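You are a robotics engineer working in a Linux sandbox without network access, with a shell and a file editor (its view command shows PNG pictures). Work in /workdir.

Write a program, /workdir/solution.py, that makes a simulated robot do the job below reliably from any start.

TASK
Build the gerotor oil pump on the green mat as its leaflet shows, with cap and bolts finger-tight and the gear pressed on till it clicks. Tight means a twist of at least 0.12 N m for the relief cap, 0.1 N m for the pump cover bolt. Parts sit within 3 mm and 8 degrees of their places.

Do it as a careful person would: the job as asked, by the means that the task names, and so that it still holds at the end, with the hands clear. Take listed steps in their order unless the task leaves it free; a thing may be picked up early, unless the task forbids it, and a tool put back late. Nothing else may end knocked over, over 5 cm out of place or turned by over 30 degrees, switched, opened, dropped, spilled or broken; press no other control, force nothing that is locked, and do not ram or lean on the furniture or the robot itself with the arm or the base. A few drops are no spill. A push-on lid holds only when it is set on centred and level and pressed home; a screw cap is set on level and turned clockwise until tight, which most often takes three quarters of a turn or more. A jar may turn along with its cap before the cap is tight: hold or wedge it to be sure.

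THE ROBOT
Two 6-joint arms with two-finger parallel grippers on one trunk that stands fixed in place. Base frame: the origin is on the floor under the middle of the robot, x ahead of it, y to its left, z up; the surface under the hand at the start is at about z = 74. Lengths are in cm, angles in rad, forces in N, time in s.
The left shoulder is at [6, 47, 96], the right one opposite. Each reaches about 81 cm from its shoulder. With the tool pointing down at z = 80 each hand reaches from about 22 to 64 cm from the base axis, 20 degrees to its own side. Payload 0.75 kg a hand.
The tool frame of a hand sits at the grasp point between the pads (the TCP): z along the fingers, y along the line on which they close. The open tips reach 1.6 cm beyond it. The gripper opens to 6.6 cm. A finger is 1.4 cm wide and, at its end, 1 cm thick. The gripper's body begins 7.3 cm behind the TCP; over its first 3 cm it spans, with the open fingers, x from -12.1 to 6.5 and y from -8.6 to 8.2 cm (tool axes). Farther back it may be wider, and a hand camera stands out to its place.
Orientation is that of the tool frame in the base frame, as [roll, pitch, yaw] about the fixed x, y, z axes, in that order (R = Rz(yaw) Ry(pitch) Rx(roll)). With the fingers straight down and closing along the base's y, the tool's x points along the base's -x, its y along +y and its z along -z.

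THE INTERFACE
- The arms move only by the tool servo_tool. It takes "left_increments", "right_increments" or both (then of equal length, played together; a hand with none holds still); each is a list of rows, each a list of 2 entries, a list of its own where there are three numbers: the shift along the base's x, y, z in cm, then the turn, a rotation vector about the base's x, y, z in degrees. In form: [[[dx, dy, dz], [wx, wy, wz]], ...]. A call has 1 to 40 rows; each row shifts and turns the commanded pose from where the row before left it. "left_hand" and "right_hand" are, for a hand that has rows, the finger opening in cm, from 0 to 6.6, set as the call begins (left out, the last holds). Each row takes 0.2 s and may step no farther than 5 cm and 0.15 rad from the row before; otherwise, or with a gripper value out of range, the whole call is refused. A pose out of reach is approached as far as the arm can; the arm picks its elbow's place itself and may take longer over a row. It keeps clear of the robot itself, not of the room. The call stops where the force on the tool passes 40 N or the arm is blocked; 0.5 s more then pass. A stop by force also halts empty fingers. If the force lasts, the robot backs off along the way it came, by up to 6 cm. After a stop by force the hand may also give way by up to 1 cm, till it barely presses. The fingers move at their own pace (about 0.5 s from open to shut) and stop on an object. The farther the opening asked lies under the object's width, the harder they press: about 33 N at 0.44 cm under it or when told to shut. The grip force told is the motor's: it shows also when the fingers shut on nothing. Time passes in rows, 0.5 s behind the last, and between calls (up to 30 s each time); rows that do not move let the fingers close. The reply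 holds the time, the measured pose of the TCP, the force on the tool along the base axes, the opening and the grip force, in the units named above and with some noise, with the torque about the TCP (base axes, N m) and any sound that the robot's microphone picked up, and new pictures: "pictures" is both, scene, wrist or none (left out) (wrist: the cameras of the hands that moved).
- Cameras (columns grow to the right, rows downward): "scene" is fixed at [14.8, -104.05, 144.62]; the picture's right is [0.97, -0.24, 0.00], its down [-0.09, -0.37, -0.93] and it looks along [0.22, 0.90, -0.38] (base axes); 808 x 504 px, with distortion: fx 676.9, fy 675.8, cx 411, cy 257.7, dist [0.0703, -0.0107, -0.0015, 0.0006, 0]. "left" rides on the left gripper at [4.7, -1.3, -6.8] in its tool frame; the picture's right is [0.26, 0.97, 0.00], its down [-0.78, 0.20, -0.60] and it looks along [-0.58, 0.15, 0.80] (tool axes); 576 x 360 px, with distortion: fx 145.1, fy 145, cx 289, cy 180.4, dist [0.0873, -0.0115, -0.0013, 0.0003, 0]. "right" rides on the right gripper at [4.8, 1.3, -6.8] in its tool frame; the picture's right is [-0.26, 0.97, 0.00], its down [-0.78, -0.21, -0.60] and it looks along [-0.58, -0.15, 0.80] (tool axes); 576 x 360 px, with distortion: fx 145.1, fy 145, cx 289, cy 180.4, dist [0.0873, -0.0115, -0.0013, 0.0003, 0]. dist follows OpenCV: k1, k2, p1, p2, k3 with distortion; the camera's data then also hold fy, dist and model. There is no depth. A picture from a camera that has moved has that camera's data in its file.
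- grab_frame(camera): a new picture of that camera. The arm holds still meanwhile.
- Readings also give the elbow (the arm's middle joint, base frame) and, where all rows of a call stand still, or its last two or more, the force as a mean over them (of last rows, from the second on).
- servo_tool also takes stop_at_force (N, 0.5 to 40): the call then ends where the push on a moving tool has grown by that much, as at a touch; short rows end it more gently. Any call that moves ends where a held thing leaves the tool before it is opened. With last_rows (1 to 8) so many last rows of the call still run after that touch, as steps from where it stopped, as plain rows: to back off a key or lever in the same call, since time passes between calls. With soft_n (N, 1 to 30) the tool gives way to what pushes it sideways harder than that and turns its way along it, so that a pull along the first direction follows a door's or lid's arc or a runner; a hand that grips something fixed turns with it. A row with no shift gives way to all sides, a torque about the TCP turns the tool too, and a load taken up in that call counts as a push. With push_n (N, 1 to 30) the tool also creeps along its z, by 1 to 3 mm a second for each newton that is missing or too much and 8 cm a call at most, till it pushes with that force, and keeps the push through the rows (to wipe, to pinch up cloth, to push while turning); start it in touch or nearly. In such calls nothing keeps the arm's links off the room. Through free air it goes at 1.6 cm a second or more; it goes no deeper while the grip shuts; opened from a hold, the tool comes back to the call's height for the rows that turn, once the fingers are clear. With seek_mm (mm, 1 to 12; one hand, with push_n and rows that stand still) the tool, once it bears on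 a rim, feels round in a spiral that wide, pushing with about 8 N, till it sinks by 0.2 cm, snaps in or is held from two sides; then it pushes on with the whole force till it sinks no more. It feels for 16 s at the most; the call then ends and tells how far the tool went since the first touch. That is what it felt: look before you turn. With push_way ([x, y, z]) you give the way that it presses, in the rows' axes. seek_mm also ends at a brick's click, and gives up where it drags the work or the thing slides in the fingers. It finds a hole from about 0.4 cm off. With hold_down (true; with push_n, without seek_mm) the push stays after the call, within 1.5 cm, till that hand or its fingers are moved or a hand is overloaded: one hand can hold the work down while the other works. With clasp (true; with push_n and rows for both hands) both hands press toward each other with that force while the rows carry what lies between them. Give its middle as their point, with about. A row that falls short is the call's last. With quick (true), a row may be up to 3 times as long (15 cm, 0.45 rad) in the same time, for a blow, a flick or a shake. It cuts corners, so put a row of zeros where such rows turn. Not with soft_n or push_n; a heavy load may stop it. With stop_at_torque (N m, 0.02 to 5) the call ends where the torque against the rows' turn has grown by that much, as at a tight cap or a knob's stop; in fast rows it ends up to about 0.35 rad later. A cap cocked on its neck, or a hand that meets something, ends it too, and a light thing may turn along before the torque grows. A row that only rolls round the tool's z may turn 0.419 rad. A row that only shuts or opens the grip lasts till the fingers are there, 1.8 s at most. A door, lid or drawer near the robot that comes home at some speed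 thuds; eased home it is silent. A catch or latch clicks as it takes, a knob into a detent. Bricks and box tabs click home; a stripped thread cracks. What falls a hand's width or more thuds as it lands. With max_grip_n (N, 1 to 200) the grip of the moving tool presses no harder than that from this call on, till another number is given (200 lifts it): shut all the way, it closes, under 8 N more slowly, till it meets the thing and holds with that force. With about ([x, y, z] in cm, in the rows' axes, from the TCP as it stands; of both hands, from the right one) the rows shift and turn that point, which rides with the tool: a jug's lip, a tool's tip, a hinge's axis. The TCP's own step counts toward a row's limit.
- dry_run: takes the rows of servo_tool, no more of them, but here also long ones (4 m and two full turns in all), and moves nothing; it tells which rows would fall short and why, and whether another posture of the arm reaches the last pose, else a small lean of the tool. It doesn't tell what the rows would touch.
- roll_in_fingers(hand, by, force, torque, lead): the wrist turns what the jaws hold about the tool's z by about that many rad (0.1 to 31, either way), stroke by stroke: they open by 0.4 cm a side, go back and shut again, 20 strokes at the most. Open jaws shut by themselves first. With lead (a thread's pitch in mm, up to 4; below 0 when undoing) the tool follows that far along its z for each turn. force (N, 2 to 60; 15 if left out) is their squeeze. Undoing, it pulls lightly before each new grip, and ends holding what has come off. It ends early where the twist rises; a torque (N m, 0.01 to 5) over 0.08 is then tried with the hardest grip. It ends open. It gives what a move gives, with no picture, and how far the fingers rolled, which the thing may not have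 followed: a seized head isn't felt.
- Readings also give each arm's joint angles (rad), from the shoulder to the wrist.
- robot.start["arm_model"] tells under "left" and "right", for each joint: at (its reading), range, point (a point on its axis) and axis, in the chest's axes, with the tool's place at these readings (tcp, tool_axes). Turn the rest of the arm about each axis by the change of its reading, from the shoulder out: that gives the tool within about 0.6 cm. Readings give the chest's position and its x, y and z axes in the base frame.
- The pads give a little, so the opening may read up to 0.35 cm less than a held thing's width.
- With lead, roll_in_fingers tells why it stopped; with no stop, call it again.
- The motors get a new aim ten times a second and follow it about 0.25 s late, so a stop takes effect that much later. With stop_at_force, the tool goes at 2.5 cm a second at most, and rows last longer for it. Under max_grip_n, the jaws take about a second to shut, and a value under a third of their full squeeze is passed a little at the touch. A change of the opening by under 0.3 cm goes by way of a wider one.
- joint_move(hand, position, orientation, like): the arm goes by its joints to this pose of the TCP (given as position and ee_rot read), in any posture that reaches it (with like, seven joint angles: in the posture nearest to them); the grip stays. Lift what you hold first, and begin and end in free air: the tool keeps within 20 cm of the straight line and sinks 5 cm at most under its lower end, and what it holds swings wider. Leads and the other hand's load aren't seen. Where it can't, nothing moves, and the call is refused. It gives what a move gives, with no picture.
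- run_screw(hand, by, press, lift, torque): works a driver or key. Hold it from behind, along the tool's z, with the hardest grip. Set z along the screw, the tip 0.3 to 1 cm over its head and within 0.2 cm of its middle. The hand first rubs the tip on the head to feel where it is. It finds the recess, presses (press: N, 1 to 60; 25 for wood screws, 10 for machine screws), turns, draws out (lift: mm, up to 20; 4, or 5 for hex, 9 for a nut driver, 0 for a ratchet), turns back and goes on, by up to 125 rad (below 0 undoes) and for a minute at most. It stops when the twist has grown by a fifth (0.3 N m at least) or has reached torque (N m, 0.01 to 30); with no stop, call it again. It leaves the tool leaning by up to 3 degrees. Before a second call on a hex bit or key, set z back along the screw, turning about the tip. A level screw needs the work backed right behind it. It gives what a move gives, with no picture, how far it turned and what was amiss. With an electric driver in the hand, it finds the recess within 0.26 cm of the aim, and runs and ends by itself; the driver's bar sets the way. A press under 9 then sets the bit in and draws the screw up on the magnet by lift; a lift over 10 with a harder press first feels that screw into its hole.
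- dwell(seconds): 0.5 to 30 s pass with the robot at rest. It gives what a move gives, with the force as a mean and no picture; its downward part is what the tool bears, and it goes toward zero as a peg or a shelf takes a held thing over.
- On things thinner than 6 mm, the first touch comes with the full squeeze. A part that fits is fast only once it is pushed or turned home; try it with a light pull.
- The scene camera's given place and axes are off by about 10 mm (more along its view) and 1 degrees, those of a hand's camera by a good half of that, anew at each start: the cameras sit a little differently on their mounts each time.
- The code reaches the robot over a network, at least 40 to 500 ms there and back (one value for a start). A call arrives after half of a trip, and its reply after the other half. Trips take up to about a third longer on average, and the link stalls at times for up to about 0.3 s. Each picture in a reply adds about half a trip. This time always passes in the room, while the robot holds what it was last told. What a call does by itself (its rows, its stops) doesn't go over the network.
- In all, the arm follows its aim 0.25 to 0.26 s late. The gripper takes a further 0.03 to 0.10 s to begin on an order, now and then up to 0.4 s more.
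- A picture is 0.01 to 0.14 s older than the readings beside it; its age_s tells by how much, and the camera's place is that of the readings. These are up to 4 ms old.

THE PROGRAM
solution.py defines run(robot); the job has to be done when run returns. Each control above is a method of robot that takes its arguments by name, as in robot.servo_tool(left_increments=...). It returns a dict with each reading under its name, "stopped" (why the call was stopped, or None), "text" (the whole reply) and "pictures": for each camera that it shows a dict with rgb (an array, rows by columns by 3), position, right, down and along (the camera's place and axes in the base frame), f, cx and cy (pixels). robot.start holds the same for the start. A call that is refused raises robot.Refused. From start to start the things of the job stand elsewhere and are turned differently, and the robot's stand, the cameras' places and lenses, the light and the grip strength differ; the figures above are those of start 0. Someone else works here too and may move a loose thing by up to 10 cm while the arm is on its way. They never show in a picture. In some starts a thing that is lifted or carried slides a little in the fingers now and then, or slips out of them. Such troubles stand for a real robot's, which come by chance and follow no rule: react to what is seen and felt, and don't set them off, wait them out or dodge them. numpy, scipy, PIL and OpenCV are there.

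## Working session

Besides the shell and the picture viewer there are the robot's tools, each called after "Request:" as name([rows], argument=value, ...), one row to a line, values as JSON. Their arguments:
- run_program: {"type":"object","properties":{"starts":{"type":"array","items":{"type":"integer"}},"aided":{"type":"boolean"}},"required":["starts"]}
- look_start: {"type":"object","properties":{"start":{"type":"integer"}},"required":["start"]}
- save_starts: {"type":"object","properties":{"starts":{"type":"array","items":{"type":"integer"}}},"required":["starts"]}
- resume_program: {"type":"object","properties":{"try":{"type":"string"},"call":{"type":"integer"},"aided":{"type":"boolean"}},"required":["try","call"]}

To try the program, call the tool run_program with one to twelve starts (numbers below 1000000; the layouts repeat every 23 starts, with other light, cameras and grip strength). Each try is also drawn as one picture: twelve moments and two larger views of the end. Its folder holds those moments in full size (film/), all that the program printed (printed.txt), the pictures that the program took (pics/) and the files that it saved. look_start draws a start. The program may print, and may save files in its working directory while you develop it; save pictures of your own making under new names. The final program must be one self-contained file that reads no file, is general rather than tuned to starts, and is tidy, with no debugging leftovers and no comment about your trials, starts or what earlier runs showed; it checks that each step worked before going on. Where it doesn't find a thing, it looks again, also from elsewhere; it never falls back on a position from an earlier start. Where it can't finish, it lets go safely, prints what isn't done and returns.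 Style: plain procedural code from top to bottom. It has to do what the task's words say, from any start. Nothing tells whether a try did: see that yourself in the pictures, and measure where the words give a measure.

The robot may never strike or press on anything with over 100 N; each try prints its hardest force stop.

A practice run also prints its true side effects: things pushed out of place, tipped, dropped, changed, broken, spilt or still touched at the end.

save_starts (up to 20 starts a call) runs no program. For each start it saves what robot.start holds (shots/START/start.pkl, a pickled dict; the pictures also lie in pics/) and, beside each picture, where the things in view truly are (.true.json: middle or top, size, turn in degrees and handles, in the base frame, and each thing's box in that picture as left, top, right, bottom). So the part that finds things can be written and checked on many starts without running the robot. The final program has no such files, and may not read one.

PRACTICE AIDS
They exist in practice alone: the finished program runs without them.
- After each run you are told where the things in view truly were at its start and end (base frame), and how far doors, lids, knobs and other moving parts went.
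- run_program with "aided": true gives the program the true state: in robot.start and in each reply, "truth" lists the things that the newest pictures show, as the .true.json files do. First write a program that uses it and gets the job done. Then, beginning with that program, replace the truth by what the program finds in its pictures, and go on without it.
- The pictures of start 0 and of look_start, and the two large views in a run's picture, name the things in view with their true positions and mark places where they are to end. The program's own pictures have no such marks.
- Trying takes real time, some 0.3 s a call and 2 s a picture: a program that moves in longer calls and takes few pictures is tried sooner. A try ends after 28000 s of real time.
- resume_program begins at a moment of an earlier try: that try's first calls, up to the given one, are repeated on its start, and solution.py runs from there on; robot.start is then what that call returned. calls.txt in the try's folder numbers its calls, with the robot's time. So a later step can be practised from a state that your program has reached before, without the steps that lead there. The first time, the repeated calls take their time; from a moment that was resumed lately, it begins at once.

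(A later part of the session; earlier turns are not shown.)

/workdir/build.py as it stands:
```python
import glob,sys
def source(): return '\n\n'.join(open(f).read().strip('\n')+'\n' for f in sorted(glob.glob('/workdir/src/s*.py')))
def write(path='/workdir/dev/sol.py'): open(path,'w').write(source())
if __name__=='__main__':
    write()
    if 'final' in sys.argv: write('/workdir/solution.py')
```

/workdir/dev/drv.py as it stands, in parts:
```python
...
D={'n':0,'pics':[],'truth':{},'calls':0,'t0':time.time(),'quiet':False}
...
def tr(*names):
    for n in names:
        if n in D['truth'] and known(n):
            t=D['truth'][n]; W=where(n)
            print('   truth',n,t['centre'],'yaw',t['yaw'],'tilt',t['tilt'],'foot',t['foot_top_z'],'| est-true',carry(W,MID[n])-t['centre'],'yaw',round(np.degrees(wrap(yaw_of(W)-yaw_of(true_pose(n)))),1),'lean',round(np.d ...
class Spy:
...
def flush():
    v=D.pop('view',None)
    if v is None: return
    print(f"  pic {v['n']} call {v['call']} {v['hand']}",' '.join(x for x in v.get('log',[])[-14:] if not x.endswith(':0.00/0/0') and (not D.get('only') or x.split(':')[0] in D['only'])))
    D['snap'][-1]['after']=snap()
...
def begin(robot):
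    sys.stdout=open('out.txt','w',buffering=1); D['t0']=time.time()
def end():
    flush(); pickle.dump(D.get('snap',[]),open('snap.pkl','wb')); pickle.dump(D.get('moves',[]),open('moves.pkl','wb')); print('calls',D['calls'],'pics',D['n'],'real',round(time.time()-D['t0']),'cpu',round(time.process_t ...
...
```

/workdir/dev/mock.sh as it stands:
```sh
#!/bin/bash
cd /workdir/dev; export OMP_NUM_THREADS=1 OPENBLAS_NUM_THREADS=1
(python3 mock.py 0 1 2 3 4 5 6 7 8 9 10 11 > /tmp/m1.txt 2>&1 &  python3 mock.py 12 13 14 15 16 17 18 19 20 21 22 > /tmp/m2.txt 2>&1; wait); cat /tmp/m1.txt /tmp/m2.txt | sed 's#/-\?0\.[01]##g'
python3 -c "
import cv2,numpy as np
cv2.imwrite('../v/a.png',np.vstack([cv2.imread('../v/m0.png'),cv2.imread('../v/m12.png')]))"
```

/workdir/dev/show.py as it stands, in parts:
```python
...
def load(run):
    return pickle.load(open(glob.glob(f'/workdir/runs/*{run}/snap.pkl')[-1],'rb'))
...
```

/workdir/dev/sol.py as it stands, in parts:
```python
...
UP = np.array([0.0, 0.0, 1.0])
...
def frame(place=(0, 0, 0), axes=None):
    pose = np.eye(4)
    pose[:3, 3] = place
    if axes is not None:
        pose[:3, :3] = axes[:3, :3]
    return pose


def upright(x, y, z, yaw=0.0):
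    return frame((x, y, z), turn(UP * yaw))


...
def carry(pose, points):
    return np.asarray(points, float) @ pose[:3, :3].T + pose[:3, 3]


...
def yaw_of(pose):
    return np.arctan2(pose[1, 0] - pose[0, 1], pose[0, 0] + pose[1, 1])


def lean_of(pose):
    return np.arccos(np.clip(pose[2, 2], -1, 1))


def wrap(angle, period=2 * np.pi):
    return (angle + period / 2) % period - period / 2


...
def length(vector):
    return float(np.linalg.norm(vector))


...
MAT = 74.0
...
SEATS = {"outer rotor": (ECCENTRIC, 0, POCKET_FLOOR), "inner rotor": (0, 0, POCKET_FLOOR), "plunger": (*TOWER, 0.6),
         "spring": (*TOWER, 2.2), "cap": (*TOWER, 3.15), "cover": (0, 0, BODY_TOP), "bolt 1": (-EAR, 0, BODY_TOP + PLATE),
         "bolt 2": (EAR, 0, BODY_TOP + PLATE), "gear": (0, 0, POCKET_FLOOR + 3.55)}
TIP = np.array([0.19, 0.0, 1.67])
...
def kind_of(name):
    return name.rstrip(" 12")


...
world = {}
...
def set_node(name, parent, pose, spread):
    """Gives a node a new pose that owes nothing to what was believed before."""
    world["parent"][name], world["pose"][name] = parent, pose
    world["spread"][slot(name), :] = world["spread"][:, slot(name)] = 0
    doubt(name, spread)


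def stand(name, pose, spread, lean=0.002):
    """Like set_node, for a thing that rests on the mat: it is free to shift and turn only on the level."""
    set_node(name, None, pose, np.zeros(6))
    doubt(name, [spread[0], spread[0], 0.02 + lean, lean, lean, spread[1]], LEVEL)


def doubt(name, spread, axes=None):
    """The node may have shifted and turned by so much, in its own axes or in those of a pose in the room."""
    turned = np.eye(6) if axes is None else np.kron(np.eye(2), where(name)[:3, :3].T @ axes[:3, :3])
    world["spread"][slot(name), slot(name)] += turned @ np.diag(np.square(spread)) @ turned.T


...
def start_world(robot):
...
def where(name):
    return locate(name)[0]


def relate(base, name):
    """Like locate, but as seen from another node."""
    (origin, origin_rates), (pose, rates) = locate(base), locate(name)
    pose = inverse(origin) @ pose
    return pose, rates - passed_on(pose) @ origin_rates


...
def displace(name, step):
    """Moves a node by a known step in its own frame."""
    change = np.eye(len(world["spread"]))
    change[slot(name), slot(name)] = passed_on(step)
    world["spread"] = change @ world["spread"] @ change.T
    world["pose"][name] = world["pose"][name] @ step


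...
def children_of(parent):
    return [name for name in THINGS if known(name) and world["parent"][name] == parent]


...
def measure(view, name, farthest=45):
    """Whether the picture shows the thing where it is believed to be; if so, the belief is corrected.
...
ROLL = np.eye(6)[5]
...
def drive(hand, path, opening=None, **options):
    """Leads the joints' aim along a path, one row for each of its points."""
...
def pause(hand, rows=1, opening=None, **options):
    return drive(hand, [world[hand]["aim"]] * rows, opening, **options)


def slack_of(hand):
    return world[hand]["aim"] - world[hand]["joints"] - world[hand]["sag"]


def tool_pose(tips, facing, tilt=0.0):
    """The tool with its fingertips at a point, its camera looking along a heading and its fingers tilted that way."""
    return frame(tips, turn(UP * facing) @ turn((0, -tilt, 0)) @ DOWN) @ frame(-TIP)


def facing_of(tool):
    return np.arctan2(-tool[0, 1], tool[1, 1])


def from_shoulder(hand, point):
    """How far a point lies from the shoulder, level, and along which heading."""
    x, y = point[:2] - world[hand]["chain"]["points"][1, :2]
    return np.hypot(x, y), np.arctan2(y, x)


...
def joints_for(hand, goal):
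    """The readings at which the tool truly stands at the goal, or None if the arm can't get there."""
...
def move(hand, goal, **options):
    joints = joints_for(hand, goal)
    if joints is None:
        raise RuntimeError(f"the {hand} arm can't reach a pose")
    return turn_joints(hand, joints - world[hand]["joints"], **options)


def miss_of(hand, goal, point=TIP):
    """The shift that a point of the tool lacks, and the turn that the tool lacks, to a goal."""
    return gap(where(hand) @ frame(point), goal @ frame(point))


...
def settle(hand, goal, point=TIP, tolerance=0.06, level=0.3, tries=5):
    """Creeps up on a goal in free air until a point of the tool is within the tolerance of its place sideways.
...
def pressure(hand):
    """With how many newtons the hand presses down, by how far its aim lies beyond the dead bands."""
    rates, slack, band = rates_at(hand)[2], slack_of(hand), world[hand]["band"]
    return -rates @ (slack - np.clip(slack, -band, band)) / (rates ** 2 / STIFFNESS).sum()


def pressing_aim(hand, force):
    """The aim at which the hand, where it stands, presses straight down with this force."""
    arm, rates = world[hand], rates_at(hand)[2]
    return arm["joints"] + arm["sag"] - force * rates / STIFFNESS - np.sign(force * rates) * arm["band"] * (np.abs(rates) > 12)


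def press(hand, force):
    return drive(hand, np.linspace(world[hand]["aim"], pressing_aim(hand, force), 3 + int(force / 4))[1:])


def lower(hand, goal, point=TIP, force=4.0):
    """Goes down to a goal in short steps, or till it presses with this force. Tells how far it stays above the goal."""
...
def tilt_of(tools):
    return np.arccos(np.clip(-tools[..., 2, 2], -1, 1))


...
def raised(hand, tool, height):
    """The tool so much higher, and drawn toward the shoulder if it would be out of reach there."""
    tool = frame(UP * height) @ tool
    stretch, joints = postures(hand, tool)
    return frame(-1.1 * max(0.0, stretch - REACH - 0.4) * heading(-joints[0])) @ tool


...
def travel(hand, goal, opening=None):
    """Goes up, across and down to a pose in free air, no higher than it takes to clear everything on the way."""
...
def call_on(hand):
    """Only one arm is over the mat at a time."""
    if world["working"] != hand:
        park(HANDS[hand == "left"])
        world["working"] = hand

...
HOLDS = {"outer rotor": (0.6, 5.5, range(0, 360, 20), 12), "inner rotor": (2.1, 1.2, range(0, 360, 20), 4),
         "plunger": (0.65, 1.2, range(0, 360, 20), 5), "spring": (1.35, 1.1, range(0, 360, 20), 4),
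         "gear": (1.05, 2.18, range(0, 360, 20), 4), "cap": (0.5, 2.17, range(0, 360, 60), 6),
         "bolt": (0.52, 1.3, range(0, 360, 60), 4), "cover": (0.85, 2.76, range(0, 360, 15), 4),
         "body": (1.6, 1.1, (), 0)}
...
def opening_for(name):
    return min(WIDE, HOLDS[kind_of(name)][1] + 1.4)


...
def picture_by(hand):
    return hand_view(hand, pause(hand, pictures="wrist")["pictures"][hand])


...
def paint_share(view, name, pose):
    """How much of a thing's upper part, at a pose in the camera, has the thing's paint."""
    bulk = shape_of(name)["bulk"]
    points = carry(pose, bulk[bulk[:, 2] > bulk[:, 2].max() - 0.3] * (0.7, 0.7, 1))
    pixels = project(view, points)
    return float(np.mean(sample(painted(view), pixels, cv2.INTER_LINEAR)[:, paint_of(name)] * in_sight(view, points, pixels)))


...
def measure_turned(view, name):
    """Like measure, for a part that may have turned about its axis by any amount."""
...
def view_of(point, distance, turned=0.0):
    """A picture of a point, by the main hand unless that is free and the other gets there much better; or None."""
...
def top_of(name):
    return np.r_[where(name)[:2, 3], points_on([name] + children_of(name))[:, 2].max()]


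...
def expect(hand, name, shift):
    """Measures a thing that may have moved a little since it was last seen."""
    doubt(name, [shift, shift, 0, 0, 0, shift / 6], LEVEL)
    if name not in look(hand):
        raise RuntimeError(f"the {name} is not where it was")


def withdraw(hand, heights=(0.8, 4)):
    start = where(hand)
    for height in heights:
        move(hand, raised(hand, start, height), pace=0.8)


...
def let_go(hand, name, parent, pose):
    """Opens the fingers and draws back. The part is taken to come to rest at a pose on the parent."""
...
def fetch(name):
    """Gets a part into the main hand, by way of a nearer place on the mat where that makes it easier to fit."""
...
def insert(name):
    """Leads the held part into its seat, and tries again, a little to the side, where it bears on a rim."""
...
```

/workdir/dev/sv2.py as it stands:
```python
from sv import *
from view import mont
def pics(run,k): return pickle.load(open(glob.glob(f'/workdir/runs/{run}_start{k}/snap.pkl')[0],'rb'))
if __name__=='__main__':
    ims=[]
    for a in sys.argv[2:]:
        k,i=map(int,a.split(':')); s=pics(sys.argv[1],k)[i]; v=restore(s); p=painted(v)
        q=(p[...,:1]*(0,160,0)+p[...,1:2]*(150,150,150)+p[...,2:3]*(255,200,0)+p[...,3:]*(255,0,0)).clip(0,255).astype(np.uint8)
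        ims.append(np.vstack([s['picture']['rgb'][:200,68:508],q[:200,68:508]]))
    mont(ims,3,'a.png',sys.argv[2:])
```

```bash
cd /workdir
cat > src/s9z_run.py <<'E'
# ---------------------------------------------------------------- the steps of the leaflet

PITCH, FLAT = 0.125, np.pi / 3
# How far above its seat a part stands before it is screwed or pressed home.
PROUD = {"cap": 0.65, "bolt": 0.8, "gear": 0.3}


def shows_seated(view, name):
    if not measure(view, "body"):
        return False
    if name == "plunger":
        return paint_share(view, name, view["back"] @ relate(view["hand"], name)[0]) > 0.2
    found, pose = measure_turned(view, name), world["pose"][name]
    height = pose[2, 3] - SEATS[name][2]
    return found and -0.3 < height < 0.3 + 1.5 * PROUD.get(kind_of(name), 0) and lean_of(pose) < 0.12


def check_seated(name):
    """Tells whether the part is seen in its seat, from where the hand is or from elsewhere."""
    for turned in (None, 0.0, 1.2, -1.2):
        doubt("body", [0.2, 0.2, 0, 0, 0, 0.04])
        view = picture_by(world["main"]) if turned is None else view_of(top_of(name), 11, turned)
        if view is not None and shows_seated(view, name):
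            return True
    return False


def over_head(hand, name):
    """The tool straight over a part on the body, with the wrist's axis on the part's, the fingers on two flats,
    and the camera above the body as far as the wrist allows."""
    pose, outward = where(name), where("body")[:3, :3] @ (*SEATS[name][:2], 0)
    bearing = from_shoulder(hand, pose[:3, 3])[1]
    facing = bearing + np.clip(wrap(np.arctan2(outward[1], outward[0]) - bearing), -1.8, 1.8) * outward.any()
    facing += wrap(yaw_of(pose) - facing, FLAT)
    return tool_pose(carry(pose, UP * HOLDS[kind_of(name)][0]), facing) @ frame((0.25, 0, 0))


def reach_down(hand, name):
    call_on(hand)
    travel(hand, raised(hand, over_head(hand, name), 3.5), opening_for(name))
    expect(hand, "body", 0.15)
    move(hand, raised(hand, over_head(hand, name), 1.8), pace=1)
    expect(hand, "body", 0.03)
    settle(hand, raised(hand, over_head(hand, name), 1.8), tolerance=0.1)
    if lower(hand, over_head(hand, name)) > 0.25:
        raise RuntimeError(f"the fingers met something on their way to the {name}")


def bear_down(hand, name, force):
    """Shuts the fingers on a part that stands on the body, and presses on it."""
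    rest, width = pressing_aim(hand, 0), HOLDS[kind_of(name)][1]
    drive(hand, [rest] * 2 + list(np.linspace(rest, pressing_aim(hand, force), 6)), 0)
    if not width - 0.35 < world[hand]["opening"] < 1.16 * width:
        raise RuntimeError(f"the fingers did not get the {name}")


def roll(hand, angle, pace, wait=0, **options):
    aim = world[hand]["aim"]
    return drive(hand, [aim] * wait + list(np.linspace(aim, aim + ROLL * angle, 2 + int(abs(angle) / pace))[1:]), **options)


def twist_of(hand, reply):
    return float(np.dot(reply[hand + "_ft_torque"], world[hand]["read"][:3, 2]))


def tighten(hand, name):
    return True


def screw_in(name):
    """Turns a cap or bolt home stroke by stroke. The hand presses down on it so that the body doesn't turn along."""
    hand, arm = world["main"], world[world["main"]]
    reach_down(hand, name)
    for _ in range(20):
        roll(hand, FLAT * np.floor((2.8 - arm["aim"][5]) / FLAT), 0.35)
        bear_down(hand, name, 16)
        start = arm["joints"][5]
        tight = roll(hand, -4 * FLAT, 0.11, stop_at_torque=0.12)["stopped"] and tighten(hand, name)
        press(hand, 0)
        height = world["pose"][name][2, 3] + (arm["joints"][5] - start) * PITCH / (2 * np.pi)
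        flats = facing_of(where(hand))
        set_node(name, "body", upright(*SEATS[name][:2], height, flats - yaw_of(where("body"))), [0.02, 0.02, 0.06, 0, 0, 0.1])
        doubt(name, [0, 0, 0, 0.003, 0.003, 0])
        roll(hand, joints_for(hand, over_head(hand, name))[5] - arm["aim"][5], 0.35, wait=3, opening=opening_for(name))
        doubt("body", [0, 0, 0, 0, 0, 0.12])
        expect(hand, "body", 0.3)
        displace(name, upright(0, 0, 0, wrap(flats - yaw_of(where(name)), FLAT)))
        if tight:
            return withdraw(hand)
        settle(hand, over_head(hand, name), tolerance=0.12, level=0.12, tries=3)
    raise RuntimeError(f"the {name} did not come tight")


def press_on(name):
    """Presses the gear down its shaft till it clicks."""
    hand = world["main"]
    reach_down(hand, name)
    bear_down(hand, name, 8)
    for force in (13, 18, 18):
        press(hand, force)
    press(hand, 0)
    pause(hand, 3, opening_for(name))
    withdraw(hand)
    if "snap" not in world["heard"]:
        raise RuntimeError(f"the {name} did not click")


def fit(name):
    """Does one step of the leaflet, from whatever state an earlier attempt at it has left."""
    if world["parent"][name] == "body" and not check_seated(name):
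        stand(name, upright(*where(name)[:2, 3], MAT), (3, 1))
    if world["parent"][name] != "body":
        if world["parent"][name] != world["main"]:
            fetch(name)
        world["heard"] = ""
        seat = insert(name)
        let_go(world["main"], name, "body", frame(UP * PROUD.get(kind_of(name), 0)) @ seat)
        if not check_seated(name):
            raise RuntimeError(f"the {name} is not seen in its seat")
    if kind_of(name) in ("cap", "bolt"):
        screw_in(name)
    if name == "gear":
        press_on(name)


def back_off():
    """After a mishap the hand lets go of anything that it isn't carrying, and rises."""
    hand = world["working"]
    if hand is not None:
        press(hand, 0)
        pause(hand, 3, None if children_of(hand) else max(2.5, world[hand]["opening"] + 0.8))
        withdraw(hand, (1, 3, 7))


def persist(step, *arguments):
    """Tries a step till it works, a few times at most."""
    for attempt in range(7):
        try:
            if attempt:
                back_off()
            step(*arguments)
            return True
        except (RuntimeError, world["robot"].Refused) as trouble:
            print("Trouble:", trouble)
    return False


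def run(robot):
    start_world(robot)
    steps = [("finding the kit", survey), ("choosing an arm", choose_arm), ("placing the body", place_body)]
    steps += [(f"fitting the {name}", fit, name) for name in SEATS]
    while steps and persist(*steps[0][1:]):
        steps.pop(0)
    if world["working"] is not None:
        persist(park, world["working"])
    print("Not done: " + ", ".join(step[0] for step in steps) + "." if steps else "The pump is built.")
E
python3 build.py
cat > dev/trace.py <<'E'
"""wraps the main steps of sol with logging"""
from drv import *
import drv, functools
def short(a):
    if isinstance(a,str): return a
    if isinstance(a,np.ndarray) and a.shape==(4,4): return f'{a[:3,3].round(1)}t{np.degrees(min(tilt_of(a),lean_of(a))):.0f}'
    if isinstance(a,float): return f'{a:.2f}'
    return ''
def wrapf(name,after=None,before=True):
    f=getattr(sol,name)
    def g(*a,**k):
        flush()
        if before: print(f"# {name}",*[short(x) for x in a],f"@{D['calls']}")
        r=f(*a,**k); flush()
        if after: after(r,*a)
        return r
    setattr(sol,name,g)
def st(h,t=''):
    r=D['last']; print('  ',t,'tip',carry(where(h),TIP),'Fz',r[h+'_force'][2],'p %.1f'%pressure(h),'tw %.3f lag %.0f'%(twist_of(h,r),-1000*slack_of(h)[5]),'w',r[h+'_gripper_width'])
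def inhand(n): P=world['pose'][n]; print('   in hand',n,P[:3,3],'axis',P[:3,2],'w',world[world['parent'][n]]['opening']); tr(n)
def install():
    wrapf('survey',lambda r:[tr(n) for n in ('body','cover','inner rotor')]); wrapf('choose_arm',lambda r:print('   main',world['main']))
    wrapf('fit'); wrapf('inspect',lambda r,n:tr(n)); wrapf('pick',lambda r,h,n,g:inhand(n)); wrapf('put',lambda r,h,n,p:tr(n)); wrapf('insert',lambda r,n:tr(n,'body'))
    wrapf('check_hold',lambda r,h,n:inhand(n),False); wrapf('lower',lambda r,h,g,*a:print('   lowered %.2f'%r,'miss',miss_of(h,g,*a[:1])[:2],'p %.1f'%pressure(h)),False)
    wrapf('check_seated',lambda r,n:(print('   seated',r,world['pose'][n][:3,3],'lean %.0f yaw %.0f'%(np.degrees(lean_of(world['pose'][n])),np.degrees(yaw_of(world['pose'][n])))),tr(n,'body')))
    wrapf('screw_in',lambda r,n:tr(n,'body')); wrapf('press_on',lambda r,n:tr(n,'body')); wrapf('back_off'); wrapf('note_loss',lambda r,n:print('   lost at',where(n)[:3,3],world['parent'][n]))
    wrapf('bear_down',lambda r,h,n,f:(st(h,'bear z %.2f'%world['pose'][n][2,3]),tr(n,'body')),False)
    wrapf('roll',lambda r,h,a,p,*x:st(h,'stroke') if p<.2 else None,False)
    wrapf('spot',lambda r,v,n,*a:print('   spot',n,'%.2f'%r[0],short(r[1])) if r[0]>.4 or 'mat' in world else None,False)
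    _p=print
    def trouble(*a):
        flush(); _p(*a,f"@{D['calls']}")
        if a[0]=='Trouble:': _p('    at',' < '.join(f.name for f in traceback.extract_tb(sys.exc_info()[2])[::-1] if f.name not in('g','persist')))
    sol.print=trouble
def go(robot):
    begin(robot); install()
    try: sol.run(Spy(robot))
    except Exception: traceback.print_exc(file=sys.stdout)
    finally: end()
E
cat > solution.py <<'E'
import sys; sys.path.insert(0,'/workdir/dev')
import importlib.util; sp=importlib.util.spec_from_file_location('tracer','/workdir/dev/trace.py'); T=importlib.util.module_from_spec(sp); sp.loader.exec_module(T)
from drv import *
import sol
def tighten(h,n):
    a=world[h]; T.st(h,'at stop'); pause(h,3,pictures='wrist'); T.st(h,'rest'); q=a['joints'][5]
    def yaws(): print('      yaws',D['truth']['body']['yaw'],[(t['yaw'],t['foot_top_z']) for t in D['last']['truth'] if t['name'] in('relief cap','pump cover bolt') and length(np.array(t['centre'][:2])-where(n)[:2,3])<2])
    yaws(); press(h,19); T.st(h,'repress')
    for i in range(12):
        drive(h,[a['aim']-ROLL*.012]*3,**({'pictures':'wrist'} if i%3==2 else {})); T.st(h,'   creep %.0f'%((a['joints'][5]-q)*1000))
        if i%3==2: yaws()
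    return True
sol.tighten=tighten
def run(robot): T.go(robot)
E
git -C /workdir status >/dev/null 2>&1 || (cd /workdir; git init -q 2>/dev/null; printf 'runs\nshots\nv\nold\nstart0\n*.pkl\n__pycache__\n' > .gitignore); git add -A >/dev/null 2>&1; git -c user.name=a -c user.email=a@b commit -qm "full pipeline draft" 2>&1 | tail -1; mv dev/trace.py dev/tracer.py; sed -i 's#^import importlib.*#import tracer as T#' solution.py
```

```text
bash: line 341: git: command not found
```

Request:
run_program(starts=[6,12,7,13], aided=true)

```text
start 6: the program ran to its end; ended at 1728 s after 1048 calls; force stops 0; side effects: op plunger is still touched; picture: runs/019_start6/film.png
truly, at the start (base frame, cm): pump body middle [45.1, 7.0, 76.0], turned 30.0 degrees; outer rotor middle [46.3, 26.2, 74.7], turned -68.0 degrees; inner rotor with shaft middle [32.5, 25.1, 78.2], turned -65.0 degrees; pump cover middle [59.0, 27.4, 75.0], turned 179.0 degrees; brass relief plunger middle [30.6, -6.2, 74.8], turned -97.0 degrees; red relief spring middle [32.5, 5.5, 76.1], turned -90.0 degrees; pump cover bolt middle [32.5, 17.0, 75.8], turned -90.0 degrees; pump cover bolt middle [32.5, 11.5, 75.8], turned -90.0 degrees; relief cap middle [36.9, -11.1, 74.9], turned -17.0 degrees; drive gear middle [45.5, -9.2, 74.9], turned 98.0 degrees; fuel injector middle [37.8, -17.2, 78.3], turned -90.0 degrees; fuel injector middle [37.8, -22.2, 78.3], turned -90.0 degrees; injector grommet middle [31.0, -16.8, 74.7], turned -90.0 degrees; injector grommet middle [31.0, -21.8, 74.7], turned -90.0 degrees; fuel injector middle [37.8, -27.2, 78.3], turned -90.0 degrees; injector grommet middle [31.0, -26.8, 74.7], turned -90.0 degrees
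truly, at the end (base frame, cm): pump body middle [43.9, 13.9, 76.0], turned 30.0 degrees; outer rotor middle [44.7, 13.1, 76.1], turned -63.0 degrees; inner rotor with shaft middle [44.4, 13.0, 77.6], turned -87.0 degrees; pump cover middle [59.0, 27.4, 75.0], turned 179.0 degrees; brass relief plunger middle [23.7, 34.3, 104.8], turned 5.0 degrees; red relief spring middle [32.5, 5.5, 76.1], turned -90.0 degrees; pump cover bolt middle [32.5, 17.0, 75.8], turned -90.0 degrees; pump cover bolt middle [32.5, 11.5, 75.8], turned -90.0 degrees; relief cap middle [36.9, -11.1, 74.9], turned -17.0 degrees; drive gear middle [45.5, -9.2, 74.9], turned 98.0 degrees; rail spacer middle [31.0, -37.3, 76.0], turned -90.0 degrees; fuel injector middle [37.8, -32.2, 78.3], turned -90.0 degrees; rail spacer middle [31.0, -42.5, 76.0], turned -90.0 degrees; fuel injector middle [37.8, -27.2, 78.3], turned -90.0 degrees; injector grommet middle [31.0, -31.8, 74.7], turned -90.0 degrees; brass pressure sensor middle [38.5, -37.6, 77.8], turned -90.0 degrees

start 12: the program ran to its end; ended at 1138 s after 899 calls; force stops 0; side effects: op outer is still touched; picture: runs/019_start12/film.png
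truly, at the start (base frame, cm): pump body middle [46.5, -16.1, 76.0], turned -79.0 degrees; outer rotor middle [41.7, -1.8, 74.7], turned -163.0 degrees; inner rotor with shaft middle [32.5, 0.1, 78.2], turned -65.0 degrees; pump cover middle [55.4, -0.1, 75.0], turned -22.0 degrees; brass relief plunger middle [63.7, -11.7, 74.8], turned -17.0 degrees; red relief spring middle [32.5, -19.5, 76.1], turned -90.0 degrees; pump cover bolt middle [32.5, -8.0, 75.8], turned -90.0 degrees; pump cover bolt middle [32.5, -13.5, 75.8], turned -90.0 degrees; relief cap middle [47.2, -26.4, 74.9], turned 2.0 degrees; drive gear middle [61.9, -20.1, 74.9], turned -52.0 degrees; fuel injector middle [37.8, -42.2, 78.3], turned -90.0 degrees; fuel injector middle [37.8, -47.2, 78.3], turned -90.0 degrees; injector grommet middle [31.0, -41.8, 74.7], turned -90.0 degrees; fuel injector middle [37.8, -52.2, 78.3], turned -90.0 degrees; injector grommet middle [31.0, -46.8, 74.7], turned -90.0 degrees; fuel injector middle [37.8, -57.2, 78.3], turned -90.0 degrees
truly, at the end (base frame, cm): pump body middle [46.4, -16.1, 76.0], turned -80.0 degrees; outer rotor middle [23.2, -34.7, 104.0], turned -176.0 degrees; inner rotor with shaft middle [32.5, 0.1, 78.2], turned -65.0 degrees; pump cover middle [55.4, -0.1, 75.0], turned -22.0 degrees; brass relief plunger middle [63.7, -11.7, 74.8], turned -17.0 degrees; red relief spring middle [32.5, -19.5, 76.1], turned -90.0 degrees; pump cover bolt middle [32.5, -8.0, 75.8], turned -90.0 degrees; pump cover bolt middle [32.5, -13.5, 75.8], turned -90.0 degrees; relief cap middle [47.2, -26.4, 74.9], turned 2.0 degrees; drive gear middle [61.9, -20.1, 74.9], turned -52.0 degrees; fuel injector middle [37.8, -42.2, 78.3], turned -90.0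 degrees; injector grommet middle [31.0, -41.8, 74.7], turned -90.0 degrees; fuel injector middle [37.8, -47.2, 78.3], turned -90.0 degrees; injector grommet middle [31.0, -46.8, 74.7], turned -90.0 degrees; fuel injector middle [37.8, -52.2, 78.3], turned -90.0 degrees; injector grommet middle [31.0, -51.8, 74.7], turned -90.0 degrees

start 7: the program ran to its end; ended at 328 s after 161 calls; force stops 5, the hardest at 40 N; side effects: op body is still touched; picture: runs/019_start7/film.png
truly, at the start (base frame, cm): pump body middle [53.6, 3.4, 76.0], turned -43.0 degrees; outer rotor middle [43.4, 18.2, 74.7], turned 39.0 degrees; inner rotor with shaft middle [32.5, 25.1, 78.2], turned -65.0 degrees; pump cover middle [57.4, 20.6, 75.0], turned 178.0 degrees; brass relief plunger middle [39.9, 10.8, 74.8], turned 180.0 degrees; red relief spring middle [32.5, 5.5, 76.1], turned -90.0 degrees; pump cover bolt middle [32.5, 17.0, 75.8], turned -90.0 degrees; pump cover bolt middle [32.5, 11.5, 75.8], turned -90.0 degrees; relief cap middle [36.5, 4.5, 74.9], turned 60.0 degrees; drive gear middle [37.4, -6.0, 74.9], turned 116.0 degrees; fuel injector middle [37.8, -17.2, 78.3], turned -90.0 degrees; fuel injector middle [37.8, -22.2, 78.3], turned -90.0 degrees; injector grommet middle [31.0, -16.8, 74.7], turned -90.0 degrees; injector grommet middle [31.0, -21.8, 74.7], turned -90.0 degrees; fuel injector middle [37.8, -27.2, 78.3], turned -90.0 degrees; injector grommet middle [31.0, -26.8, 74.7], turned -90.0 degrees
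truly, at the end (base frame, cm): pump body middle [20.9, 33.5, 102.3], turned -75.0 degrees; outer rotor middle [48.4, 13.5, 74.7], turned 61.0 degrees; pump cover middle [57.4, 20.6, 75.0], turned 178.0 degrees; brass relief plunger middle [39.9, 10.8, 74.8], turned 180.0 degrees; relief cap middle [36.5, 4.5, 74.9], turned 60.0 degrees; rail spacer middle [31.0, -37.3, 76.0], turned -90.0 degrees; fuel injector middle [37.8, -32.2, 78.3], turned -90.0 degrees; rail spacer middle [31.0, -42.5, 76.0], turned -90.0 degrees; fuel injector middle [37.8, -27.2, 78.3], turned -90.0 degrees; injector grommet middle [31.0, -31.8, 74.7], turned -90.0 degrees; brass pressure sensor middle [38.5, -37.6, 77.8], turned -90.0 degrees; injector grommet middle [31.0, -26.8, 74.7], turned -90.0 degrees; red pulse damper middle [38.5, -43.6, 77.4], turned -90.0 degrees; fuel injector middle [37.8, -22.2, 78.3], turned -90.0 degrees; injector grommet middle [31.0, -21.8, 74.7], turned -90.0 degrees; fuel injector middle [37.8, -17.2, 78.3], turned -90.0 degrees

start 13: the program ran to its end; ended at 976 s after 943 calls; force stops 0; side effects: op outer is still touched; picture: runs/019_start13/film.png
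truly, at the start (base frame, cm): pump body middle [49.1, -16.5, 76.0], turned -86.0 degrees; outer rotor middle [60.7, -14.5, 74.7], turned -162.0 degrees; inner rotor with shaft middle [32.5, 5.1, 78.2], turned -65.0 degrees; pump cover middle [50.8, 1.2, 75.0], turned 117.0 degrees; brass relief plunger middle [39.9, -20.6, 74.8], turned -105.0 degrees; red relief spring middle [32.5, -14.5, 76.1], turned -90.0 degrees; pump cover bolt middle [32.5, -3.0, 75.8], turned -90.0 degrees; pump cover bolt middle [32.5, -8.5, 75.8], turned -90.0 degrees; relief cap middle [41.1, -5.3, 74.9], turned -83.0 degrees; drive gear middle [38.7, -29.1, 74.9], turned -169.0 degrees; fuel injector middle [37.8, -37.2, 78.3], turned -90.0 degrees; fuel injector middle [37.8, -42.2, 78.3], turned -90.0 degrees; fuel injector middle [37.8, -47.2, 78.3], turned -90.0 degrees; fuel injector middle [37.8, -52.2, 78.3], turned -90.0 degrees; injector grommet middle [31.0, -36.8, 74.7], turned -90.0 degrees; injector grommet middle [31.0, -41.8, 74.7], turned -90.0 degrees
truly, at the end (base frame, cm): pump body middle [49.1, -16.5, 76.0], turned -86.0 degrees; outer rotor middle [22.5, -35.2, 102.9], turned 164.0 degrees; inner rotor with shaft middle [32.5, 5.1, 78.2], turned -65.0 degrees; pump cover middle [50.8, 1.2, 75.0], turned 117.0 degrees; brass relief plunger middle [39.9, -20.6, 74.8], turned -105.0 degrees; red relief spring middle [32.5, -14.5, 76.1], turned -90.0 degrees; pump cover bolt middle [32.5, -3.0, 75.8], turned -90.0 degrees; pump cover bolt middle [32.5, -8.5, 75.8], turned -90.0 degrees; relief cap middle [41.1, -5.3, 74.9], turned -83.0 degrees; drive gear middle [38.7, -29.1, 74.9], turned -169.0 degrees; fuel injector middle [37.8, -37.2, 78.3], turned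 -90.0 degrees; injector grommet middle [31.0, -36.8, 74.7], turned -90.0 degrees; fuel injector middle [37.8, -42.2, 78.3], turned -90.0 degrees; injector grommet middle [31.0, -41.8, 74.7], turned -90.0 degrees; fuel injector middle [37.8, -47.2, 78.3], turned -90.0 degrees; injector grommet middle [31.0, -46.8, 74.7], turned -90.0 degrees
```

```bash
cd /workdir; cat > dev/o.sh <<'E'
#!/bin/bash
# usage: o.sh RUN_START from-pattern keep-regex
awk "/$2/{f=1} f" /workdir/runs/${1%%_*}_start${1##*_}/out.txt | grep -v "TEXT.*stops so far" | grep -E "$3" | sed 's/ | est-true/ |/; s/foot //; s/truth //; s/  */ /g; s/\[ /[/g; s/ \]/]/g' | cut -c1-${W:-170}
E
dev/o.sh 019_12 "choose_arm" "." | head -48; echo; dev/o.sh 019_7 "choose_arm" "." | grep -v " pic " | head -50
```

```text
# choose_arm @28
 main right
# inspect body @28
 pic 6 call 31 left gear:0.57/53/0 cap:0.71/55/0 plunger:0.60/41/1
 spot body 0.75 [45.8 -17.2 74.]t0
 body [46.5, -16.1, 76.0] yaw -79.0 tilt 0 [74.0, 78.1] | [0.02 -0.31 0.07] yaw -0.7 lean 0.0 
# fit outer rotor @31
# inspect outer rotor @31
 pic 7 call 34 left body:0.77/234/0 cover:0.85/98/1 gear:0.66/38/0 rack:0.65/240/2 cap:0.74/21/0 bolt 1:0.68/89/0 bolt 2:0.70/46/0 plunger:0.70/19/0
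 spot outer rotor 0.75 [42. -2.2 74.]t0
 outer rotor [41.7, -1.8, 74.7] yaw -163.0 tilt 0 [74.0, 75.4] | [0.13 -0.23 -0.01] yaw -144.1 lean 0.0 
# pick right outer rotor [0.2 0. 2.3]t0 @34
 pic 8 call 39 right body:0.68/364/5 outer rotor:0.67/207/1 inner rotor:0.55/178/1 cover:0.83/103/3 gear:0.74/132/0 rack:0.45/246/1
 pic 9 call 41 right outer rotor:0.70/222/1 body:0.62/236/1 inner rotor:0.57/104/0 cover:0.83/100/0 rack:0.43/173/0 gear:0.75/51/1
 lowered -0.28 miss [0.01 0.1] p 0.0
 pic 10 call 49 right outer rotor:0.69/235/1 body:0.57/176/1 inner rotor:0.53/71/0 cover:0.82/94/0 rack:0.40/135/0 plunger:0.02/31/0
 pic 11 call 51 right outer rotor:0.65/227/1 body:0.56/177/1 inner rotor:0.56/72/1 cover:0.81/78/0 rack:0.39/135/0 plunger:0.09/40/0
 in hand outer rotor [0.11 -0. 2.09] axis [0. 0. -1.] w 5.5
 outer rotor [41.8, -1.8, 77.8] yaw -163.0 tilt 0 [77.1, 78.5] | [0.09 -0.22 0.01] yaw -144.4 lean 0.0 
# insert outer rotor @54
 pic 12 call 58 right outer rotor:0.61/227/0
 in hand outer rotor [0.13 -0. 2.06] axis [0. 0. -1.] w 5.5
 outer rotor [45.0, -16.9, 78.7] yaw -175.0 tilt 1 [78.0, 79.5] | [0.09 -0.17 0.22] yaw -144.7 lean 0.9 
 pic 13 call 59 right body:0.69/231/1 outer rotor:0.61/227/0 cover:0.81/90/0 cap:0.81/105/1 rack:0.48/94/3 bolt 1:0.65/18/0 plunger:0.71/25/0
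 pic 14 call 66 right body:0.70/276/0 outer rotor:0.66/227/0 cap:0.79/116/0 cover:0.83/98/0 rack:0.33/38/0 plunger:0.64/26/0
 pic 15 call 72 right body:0.68/274/1 outer rotor:0.66/227/0 cap:0.76/117/0 cover:0.82/96/0 rack:0.31/35/1 plunger:0.65/26/0
 lowered 0.25 miss [-0.12 -0.09] p 4.1
 pic 16 call 77 right outer rotor:0.54/228/4
 in hand outer rotor [0.15 0. 1.98] axis [0.01 0. -1.] w 5.49
 outer rotor [45.6, -16.4, 78.1] yaw -175.0 tilt 5 [77.1, 79.2] | [0.06 -0.25 0.15] yaw -144.7 lean 1.0 
 pic 17 call 80 right body:0.69/310/0 outer rotor:0.54/229/2 cover:0.80/105/0 cap:0.78/119/0 plunger:0.70/26/0 rack:0.23/22/1
 lowered 0.37 miss [0. 0.04] p 4.6
 pic 18 call 84 right outer rotor:0.60/230/2
 in hand outer rotor [0.16 0. 1.96] axis [0.03 0. -1.] w 5.53
 outer rotor [45.5, -16.6, 77.2] yaw -175.0 tilt 3 [76.3, 78.2] | [0. -0.35 0.18] yaw -145.0 lean 0.3 
 pic 19 call 87 right body:0.69/281/0 outer rotor:0.65/231/1 cover:0.76/119/0 cap:0.77/116/0 plunger:0.65/27/0 rack:0.25/31/1
 lowered 0.39 miss [-0.04 0.01] p 6.1
 pic 20 call 92 right outer rotor:0.64/226/1
 in hand outer rotor [0.15 0.01 1.96] axis [0.05 -0. -1.] w 5.53
 outer rotor [45.7, -16.5, 78.0] yaw -175.0 tilt 4 [77.0, 78.9] | [0.02 -0.26 0.1] yaw -144.9 lean 0.5 
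 pic 21 call 94 right body:0.70/280/0 outer rotor:0.63/227/0 cover:0.77/124/0 cap:0.78/113/0 rack:0.37/38/1 plunger:0.69/27/0
 lowered 0.41 miss [-0.01 -0.03] p 6.7
 pic 22 call 99 right outer rotor:0.66/225/1
 in hand outer rotor [0.14 0.01 1.96] axis [0.06 -0. -1.] w 5.51
 outer rotor [45.4, -16.6, 77.3] yaw -176.0 tilt 2 [76.5, 78.1] | [0.04 -0.26 0.14] yaw -144.1 lean 0.1 
 pic 23 call 106 right body:0.72/301/0 outer rotor:0.68/223/0 cover:0.69/148/0 cap:0.79/116/0 plunger:0.72/30/0 rack:0.32/26/2
 pic 24 call 108 right body:0.73/273/1 outer rotor:0.69/223/0 cover:0.71/143/0 cap:0.80/115/0 plunger:0.69/29/0 rack:0.27/27/2
 lowered 0.43 miss [-0.05 -0.07] p 7.0

# choose_arm @28
 main left
# inspect body @28
 spot body 0.83 [53.3 2.9 74.]t0
 body [53.6, 3.4, 76.0] yaw -43.0 tilt 0 [74.0, 78.1] | [0.23 0.06 0.05] yaw 0.5 lean 0.0 
# inspect outer rotor @31
 spot outer rotor 0.84 [43.6 18.3 74.]t0
 outer rotor [43.4, 18.2, 74.7] yaw 39.0 tilt 0 [74.0, 75.4] | [0.15 0.12 0.] yaw 1.1 lean 0.0 
# pick left outer rotor [-0. -0.2 2.3]t0 @34
 lowered 0.00 miss [0. -0.07] p 0.0
 in hand outer rotor [0.03 0.03 2.27] axis [0. -0.01 -1.] w 5.5
 outer rotor [43.5, 18.3, 77.8] yaw 39.0 tilt 0 [77.1, 78.5] | [0.13 0.11 0.06] yaw 0.6 lean 0.2 
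# put left outer rotor [48.5 13.8 74.]t0 @49
 in hand outer rotor [0.03 0.03 2.25] axis [0. -0.01 -1.] w 5.5
 outer rotor [48.2, 13.5, 76.4] yaw 60.0 tilt 0 [75.7, 77.1] | [0.25 0.17 0.13] yaw 0.7 lean 0.4 
 lowered 0.37 miss [-0.1 0.17] p 6.1
 outer rotor [48.4, 13.5, 74.7] yaw 61.0 tilt 0 [74.0, 75.4] | [0.21 0.06 -0.] yaw 0.0 lean 0.0 
# inspect body @62
 spot body 0.83 [53.3 2.8 74.]t0
 body [53.6, 3.4, 76.0] yaw -43.0 tilt 0 [74.0, 78.1] | [0.2 0.06 0.05] yaw 0.6 lean 0.0 
# pick left body [-2. 2.7 3.4]t14 @65
 lowered -0.15 miss [-0.04 0.04] p 0.1
 STOP 81 stopped in row 1 (left hand): the force on the tool passed its limit at 40 N (the readings are from after the 
Trouble: the left arm was stopped: stopped in row 1 (left hand): the force on the tool passed its limit at 40 N (the readings are from after the stop); the commanded pose
 at turn_joints < move < withdraw < pick < shift < place_body
# back_off @81
 STOP 86 stopped in row 8 (left hand): the force on the tool passed its limit at 40 N (the readings are from after the 
Trouble: the left arm was stopped: stopped in row 8 (left hand): the force on the tool passed its limit at 40 N (the readings are from after the stop); the commanded pose
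 at turn_joints < move < withdraw < back_off
# back_off @86
 STOP 91 stopped in row 3 (left hand): the force on the tool passed its limit at 40 N (the readings are from after the 
Trouble: the left arm was stopped: stopped in row 3 (left hand): the force on the tool passed its limit at 40 N (the readings are from after the stop); the commanded pose
 at turn_joints < move < withdraw < back_off
# back_off @91
 STOP 95 stopped in row 5 (left hand): the force on the tool passed its limit at 40 N (the readings are from after the 
Trouble: the left arm was stopped: stopped in row 5 (left hand): the force on the tool passed its limit at 40 N (the readings are from after the stop); the commanded pose
 at turn_joints < move < withdraw < back_off
# back_off @95
 STOP 99 stopped in row 5 (left hand): the force on the tool passed its limit at 40 N (the readings are from after the 
Trouble: the left arm was stopped: stopped in row 5 (left hand): the force on the tool passed its limit at 40 N (the readings are from after the stop); the commanded pose
 at turn_joints < move < withdraw < back_off
# back_off @99
# inspect body @104
 spot body 0.36 [52.4 4. 74.]t0
 spot body 0.00 
 spot body 0.00 
 spot body 0.00 
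 spot body 0.00 
 spot body 0.29 [53.5 1.2 74.]t0
 spot body 0.35 [34.8 3.6 74.]t0
```

```bash
cd /workdir; grep -m1 "Trouble" runs/019_start7/out.txt; cat > dev/mv.py <<'E'
import sys,pickle,glob,numpy as np
np.set_printoptions(suppress=True,precision=3,linewidth=220)
r,k=sys.argv[1].split('_'); M=pickle.load(open(f'/workdir/runs/{r}_start{k}/moves.pkl','rb')); h=sys.argv[2]; a,b=map(int,sys.argv[3:5])
for m,n in zip(M,M[1:]):
    if a<=m[0]<=b:
        aim,j,sag,band,_,_,_=n[3][h]; f,w,g=m[3][h][4:]
        print(m[0],m[1],{x[-4:]:(round(v,2) if isinstance(v,float) else v) for x,v in m[2].items()},'j',j,'slack',((aim-j-sag)*1000).round().astype(int),'sag',(sag*1000).round().astype(int)[1:3],'F',f,'w',w)
E
python3 dev/mv.py 019_7 left 70 104 | sed 's/  */ /g' | cut -c1-170; dev/o.sh 019_6 "fit plunger" "." | grep -v " pic " | head -36
```

```text
Trouble: the left arm was stopped: stopped in row 1 (left hand): the force on the tool passed its limit at 40 N (the readings are from after the stop); the commanded pose is now the measured one @81
70 148.0 {'ures': 'wrist'} j [ 0.758 1.081 0.706 -0.157 1.153 0.623] slack [-3 19 8 -3 -5 -2] sag [ -8 -28] F [4.4, -4.2, 3.9] w 2.53
71 149.6 {} j [ 0.755 1.087 0.71 -0.158 1.143 0.622] slack [-1 22 4 -3 -4 0] sag [ -8 -28] F [3.8, -5.3, 3.3] w 2.53
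72 150.8 {} j [ 0.755 1.099 0.71 -0.158 1.137 0.624] slack [ 3 19 4 -2 -8 -2] sag [ -8 -28] F [-5.4, 5.2, 3.9] w 2.53
73 152.0 {} j [ 0.756 1.108 0.709 -0.157 1.131 0.622] slack [ 3 18 5 -3 -15 0] sag [ -8 -28] F [-9.4, 9.5, 3.8] w 2.53
74 153.0 {} j [ 0.756 1.109 0.721 -0.157 1.104 0.621] slack [ 4 22 -6 -3 2 1] sag [ -8 -28] F [5.3, -5.8, 3.0] w 2.53
75 154.2 {} j [ 0.756 1.109 0.722 -0.157 1.103 0.62 ] slack [ 0 0 -1 0 1 1] sag [ -8 -28] F [-0.6, 0.3, -0.9] w 2.53
76 155.2 {'ures': 'wrist'} j [ 0.756 1.108 0.724 -0.157 1.102 0.621] slack [ 0 1 -3 0 2 0] sag [ -8 -28] F [-0.7, 0.0, -1.3] w 2.53
77 157.4 {'hand': 0.0} j [ 0.756 1.105 0.729 -0.156 1.097 0.621] slack [ 0 4 -8 -1 7 0] sag [ -8 -28] F [-1.9, 1.5, 0.1] w 1.31
78 158.5 {'ures': 'wrist'} j [ 0.756 1.107 0.726 -0.158 1.1 0.623] slack [-1 2 -6 1 4 -2] sag [ -8 -28] F [-1.4, 1.3, 0.1] w 1.31
79 160.0 {} j [ 0.756 1.106 0.723 -0.155 1.118 0.618] slack [ -1 -25 -7 0 0 0] sag [-11 -28] F [13.0, -13.8, -6.4] w 1.31
80 161.5 {} j [ 0.756 1.104 0.714 -0.152 1.144 0.611] slack [ -1 -29 -4 -4 -2 2] sag [-32 -26] F [11.2, -11.2, -12.4] w 1.3
81 162.5 {} j [ 0.755 1.102 0.718 -0.152 1.133 0.611] slack [0 0 0 0 0 0] sag [0 0] F [-3.9, 4.9, -2.0] w 1.3
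82 163.7 {} j [ 0.754 1.104 0.716 -0.15 1.136 0.61 ] slack [ 0 -2 2 -1 -2 1] sag [0 0] F [-3.5, 3.9, -0.5] w 1.3
83 165.1 {} j [ 0.755 1.104 0.716 -0.152 1.137 0.612] slack [-1 -2 2 1 -3 -1] sag [0 0] F [-4.6, 3.9, -1.8] w 1.3
84 166.3 {} j [ 0.755 1.104 0.709 -0.148 1.158 0.609] slack [ -1 -29 -5 0 1 -2] sag [-12 1] F [-5.3, 4.5, -8.8] w 1.3
85 168.2 {} j [ 0.756 1.101 0.677 -0.151 1.207 0.599] slack [ 2 -29 2 -1 3 0] sag [-51 13] F [7.1, -6.0, -14.9] w 1.3
86 170.4 {} j [ 0.753 1.102 0.621 -0.14 1.275 0.583] slack [0 0 0 0 0 0] sag [0 0] F [-1.1, 0.8, -1.3] w 1.3
87 171.6 {} j [ 0.753 1.102 0.622 -0.14 1.274 0.583] slack [ 0 0 -1 0 1 0] sag [0 0] F [-1.0, 1.3, -0.6] w 1.3
88 173.1 {} j [ 0.753 1.101 0.626 -0.14 1.271 0.583] slack [ 0 1 -5 0 4 -1] sag [0 0] F [-1.5, 1.9, -0.6] w 1.3
89 174.3 {} j [ 0.754 1.102 0.601 -0.137 1.302 0.581] slack [ -1 -29 0 0 0 -2] sag [-9 7] F [-6.7, 6.1, -8.8] w 1.3
90 175.7 {} j [ 0.753 1.1 0.563 -0.136 1.352 0.572] slack [ -3 -29 -2 -3 3 -2] sag [-36 21] F [0.4, -0.9, -11.7] w 1.3
91 177.0 {} j [ 0.752 1.094 0.589 -0.136 1.34 0.572] slack [0 0 0 0 0 0] sag [0 0] F [-19.9, 19.0, -3.7] w 1.3
92 178.2 {} j [ 0.752 1.096 0.585 -0.136 1.342 0.572] slack [ 0 -2 4 0 -2 0] sag [0 0] F [-18.6, 16.9, -3.8] w 1.3
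93 179.6 {} j [ 0.752 1.097 0.583 -0.136 1.344 0.571] slack [ 0 -3 6 0 -3 0] sag [0 0] F [-16.2, 16.5, -4.0] w 1.3
94 180.8 {} j [ 0.753 1.1 0.578 -0.136 1.374 0.571] slack [ -1 -29 9 3 -2 -3] sag [-17 3] F [-2.3, 2.4, -10.3] w 1.3
95 182.8 {} j [ 0.753 1.098 0.574 -0.135 1.393 0.569] slack [0 0 0 0 0 0] sag [0 0] F [8.1, -7.8, -1.4] w 1.3
96 184.0 {} j [ 0.753 1.101 0.57 -0.134 1.397 0.568] slack [ 0 -3 4 -1 -3 1] sag [0 0] F [6.7, -6.7, -2.3] w 1.3
97 185.4 {} j [ 0.753 1.098 0.576 -0.134 1.393 0.568] slack [ 0 -1 -1 -1 0 1] sag [0 0] F [5.5, -5.0, -2.0] w 1.3
98 186.7 {} j [ 0.753 1.097 0.575 -0.134 1.41 0.567] slack [ 0 -29 11 3 1 -3] sag [-17 7] F [21.0, -19.6, -8.5] w 1.3
99 188.8 {} j [ 0.752 1.097 0.575 -0.131 1.453 0.556] slack [0 0 0 0 0 0] sag [0 0] F [0.3, -0.2, -2.8] w 1.3
100 190.1 {} j [ 0.753 1.097 0.574 -0.131 1.454 0.556] slack [ 0 -1 1 0 0 0] sag [0 0] F [-6.0, 5.5, -3.1] w 1.3
101 191.5 {} j [ 0.753 1.098 0.574 -0.131 1.453 0.556] slack [ 0 -1 1 0 0 0] sag [0 0] F [-5.5, 4.4, -3.3] w 1.3
102 192.7 {} j [ 0.752 1.095 0.577 -0.128 1.47 0.554] slack [ 0 -29 11 0 0 -2] sag [-18 7] F [10.2, -9.0, -8.0] w 1.3
103 194.5 {} j [ 0.754 1.053 0.584 -0.133 1.512 0.549] slack [ 1 -29 11 -2 1 -2] sag [-32 14] F [0.2, 1.0, -11.4] w 1.3
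104 196.7 {} j [ 0.754 0.99 0.551 -0.128 1.587 0.538] slack [ -3 -29 11 1 4 0] sag [-56 63] F [0.1, -0.5, -11.2] w 1.3
# fit plunger @205
# inspect plunger @205
 spot plunger 0.68 [30.7 -6.5 74.]t0
 plunger [30.6, -6.2, 74.8] yaw -97.0 tilt 0 [74.0, 75.6] | [0.08 -0.3 -0.] yaw 96.8 lean 0.0 
# pick left plunger [-0.1 -0.1 2.3]t0 @209
 lowered -0.22 miss [-0. -0.04] p -0.0
 in hand plunger [0.12 0.02 1.99] axis [0.01 -0. -1.] w 1.05
 plunger [30.6, -6.3, 78.0] yaw -97.0 tilt 0 [77.2, 78.8] | [0.03 -0.21 0.02] yaw 97.1 lean 0.1 
# insert plunger @226
 in hand plunger [0.12 0.02 1.98] axis [0.01 -0. -1.] w 1.05
 plunger [41.3, 18.3, 80.2] yaw 133.0 tilt 1 [79.4, 81.0] | [-0.08 -0.02 -0.09] yaw 96.9 lean 1.4 
 lowered 0.31 miss [-0.06 0.12] p 5.2
 in hand plunger [0.1 0.03 1.99] axis [0.02 -0. -1.] w 1.05
 plunger [41.4, 18.1, 79.2] yaw 133.0 tilt 0 [78.4, 80.0] | [0.1 -0.07 -0.07] yaw 97.3 lean 0.3 
 lowered 0.28 miss [-0.11 0.07] p 6.1
 in hand plunger [0.09 0.04 1.98] axis [0.03 -0. -1.] w 1.05
 plunger [41.5, 18.1, 79.4] yaw 133.0 tilt 1 [78.6, 80.2] | [0.12 -0.07 -0.09] yaw 97.4 lean 0.3 
 lowered 0.27 miss [-0.09 0.] p 5.4
 in hand plunger [0.08 0.04 1.99] axis [0.04 -0. -1.] w 1.05
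 plunger [41.5, 18.0, 79.2] yaw 133.0 tilt 2 [78.4, 80.1] | [0.07 0.01 -0.05] yaw 97.3 lean 0.3 
 lowered 0.39 miss [-0.26 0.22] p 5.9
 in hand plunger [0.07 0.04 2.] axis [0.04 -0. -1.] w 1.05
 plunger [41.5, 18.1, 79.5] yaw 133.0 tilt 2 [78.7, 80.3] | [0.1 -0.05 -0.09] yaw 97.5 lean 0.2 
 lowered 0.29 miss [-0.03 0.08] p 4.8
 in hand plunger [0.07 0.04 1.99] axis [0.05 -0. -1.] w 1.05
 plunger [41.5, 18.3, 79.4] yaw 133.0 tilt 2 [78.6, 80.2] | [0.12 -0. -0.09] yaw 97.5 lean 0.1 
 lowered 0.32 miss [-0.11 0.03] p 5.6
 in hand plunger [0.07 0.05 1.99] axis [0.05 -0. -1.] w 1.05
 plunger [41.3, 17.9, 79.5] yaw 133.0 tilt 2 [78.7, 80.3] | [0.18 -0.04 -0.07] yaw 97.3 lean 0.0 
 lowered 0.33 miss [0.03 0.07] p 4.3
 in hand plunger [0.07 0.03 1.99] axis [0.05 -0. -1.] w 1.05
 plunger [41.5, 18.2, 79.4] yaw 133.0 tilt 2 [78.5, 80.2] | [0.13 -0.04 -0.11] yaw 97.3 lean 0.7 
 lowered 0.33 miss [-0.14 0.1] p 5.8
 in hand plunger [0.07 0.03 1.99] axis [0.05 -0. -1.] w 1.05
 plunger [41.3, 18.3, 79.4] yaw 133.0 tilt 2 [78.6, 80.2] | [0.14 -0.08 -0.05] yaw 97.1 lean 0.2 
 lowered 0.38 miss [-0.12 0.12] p 4.5
```

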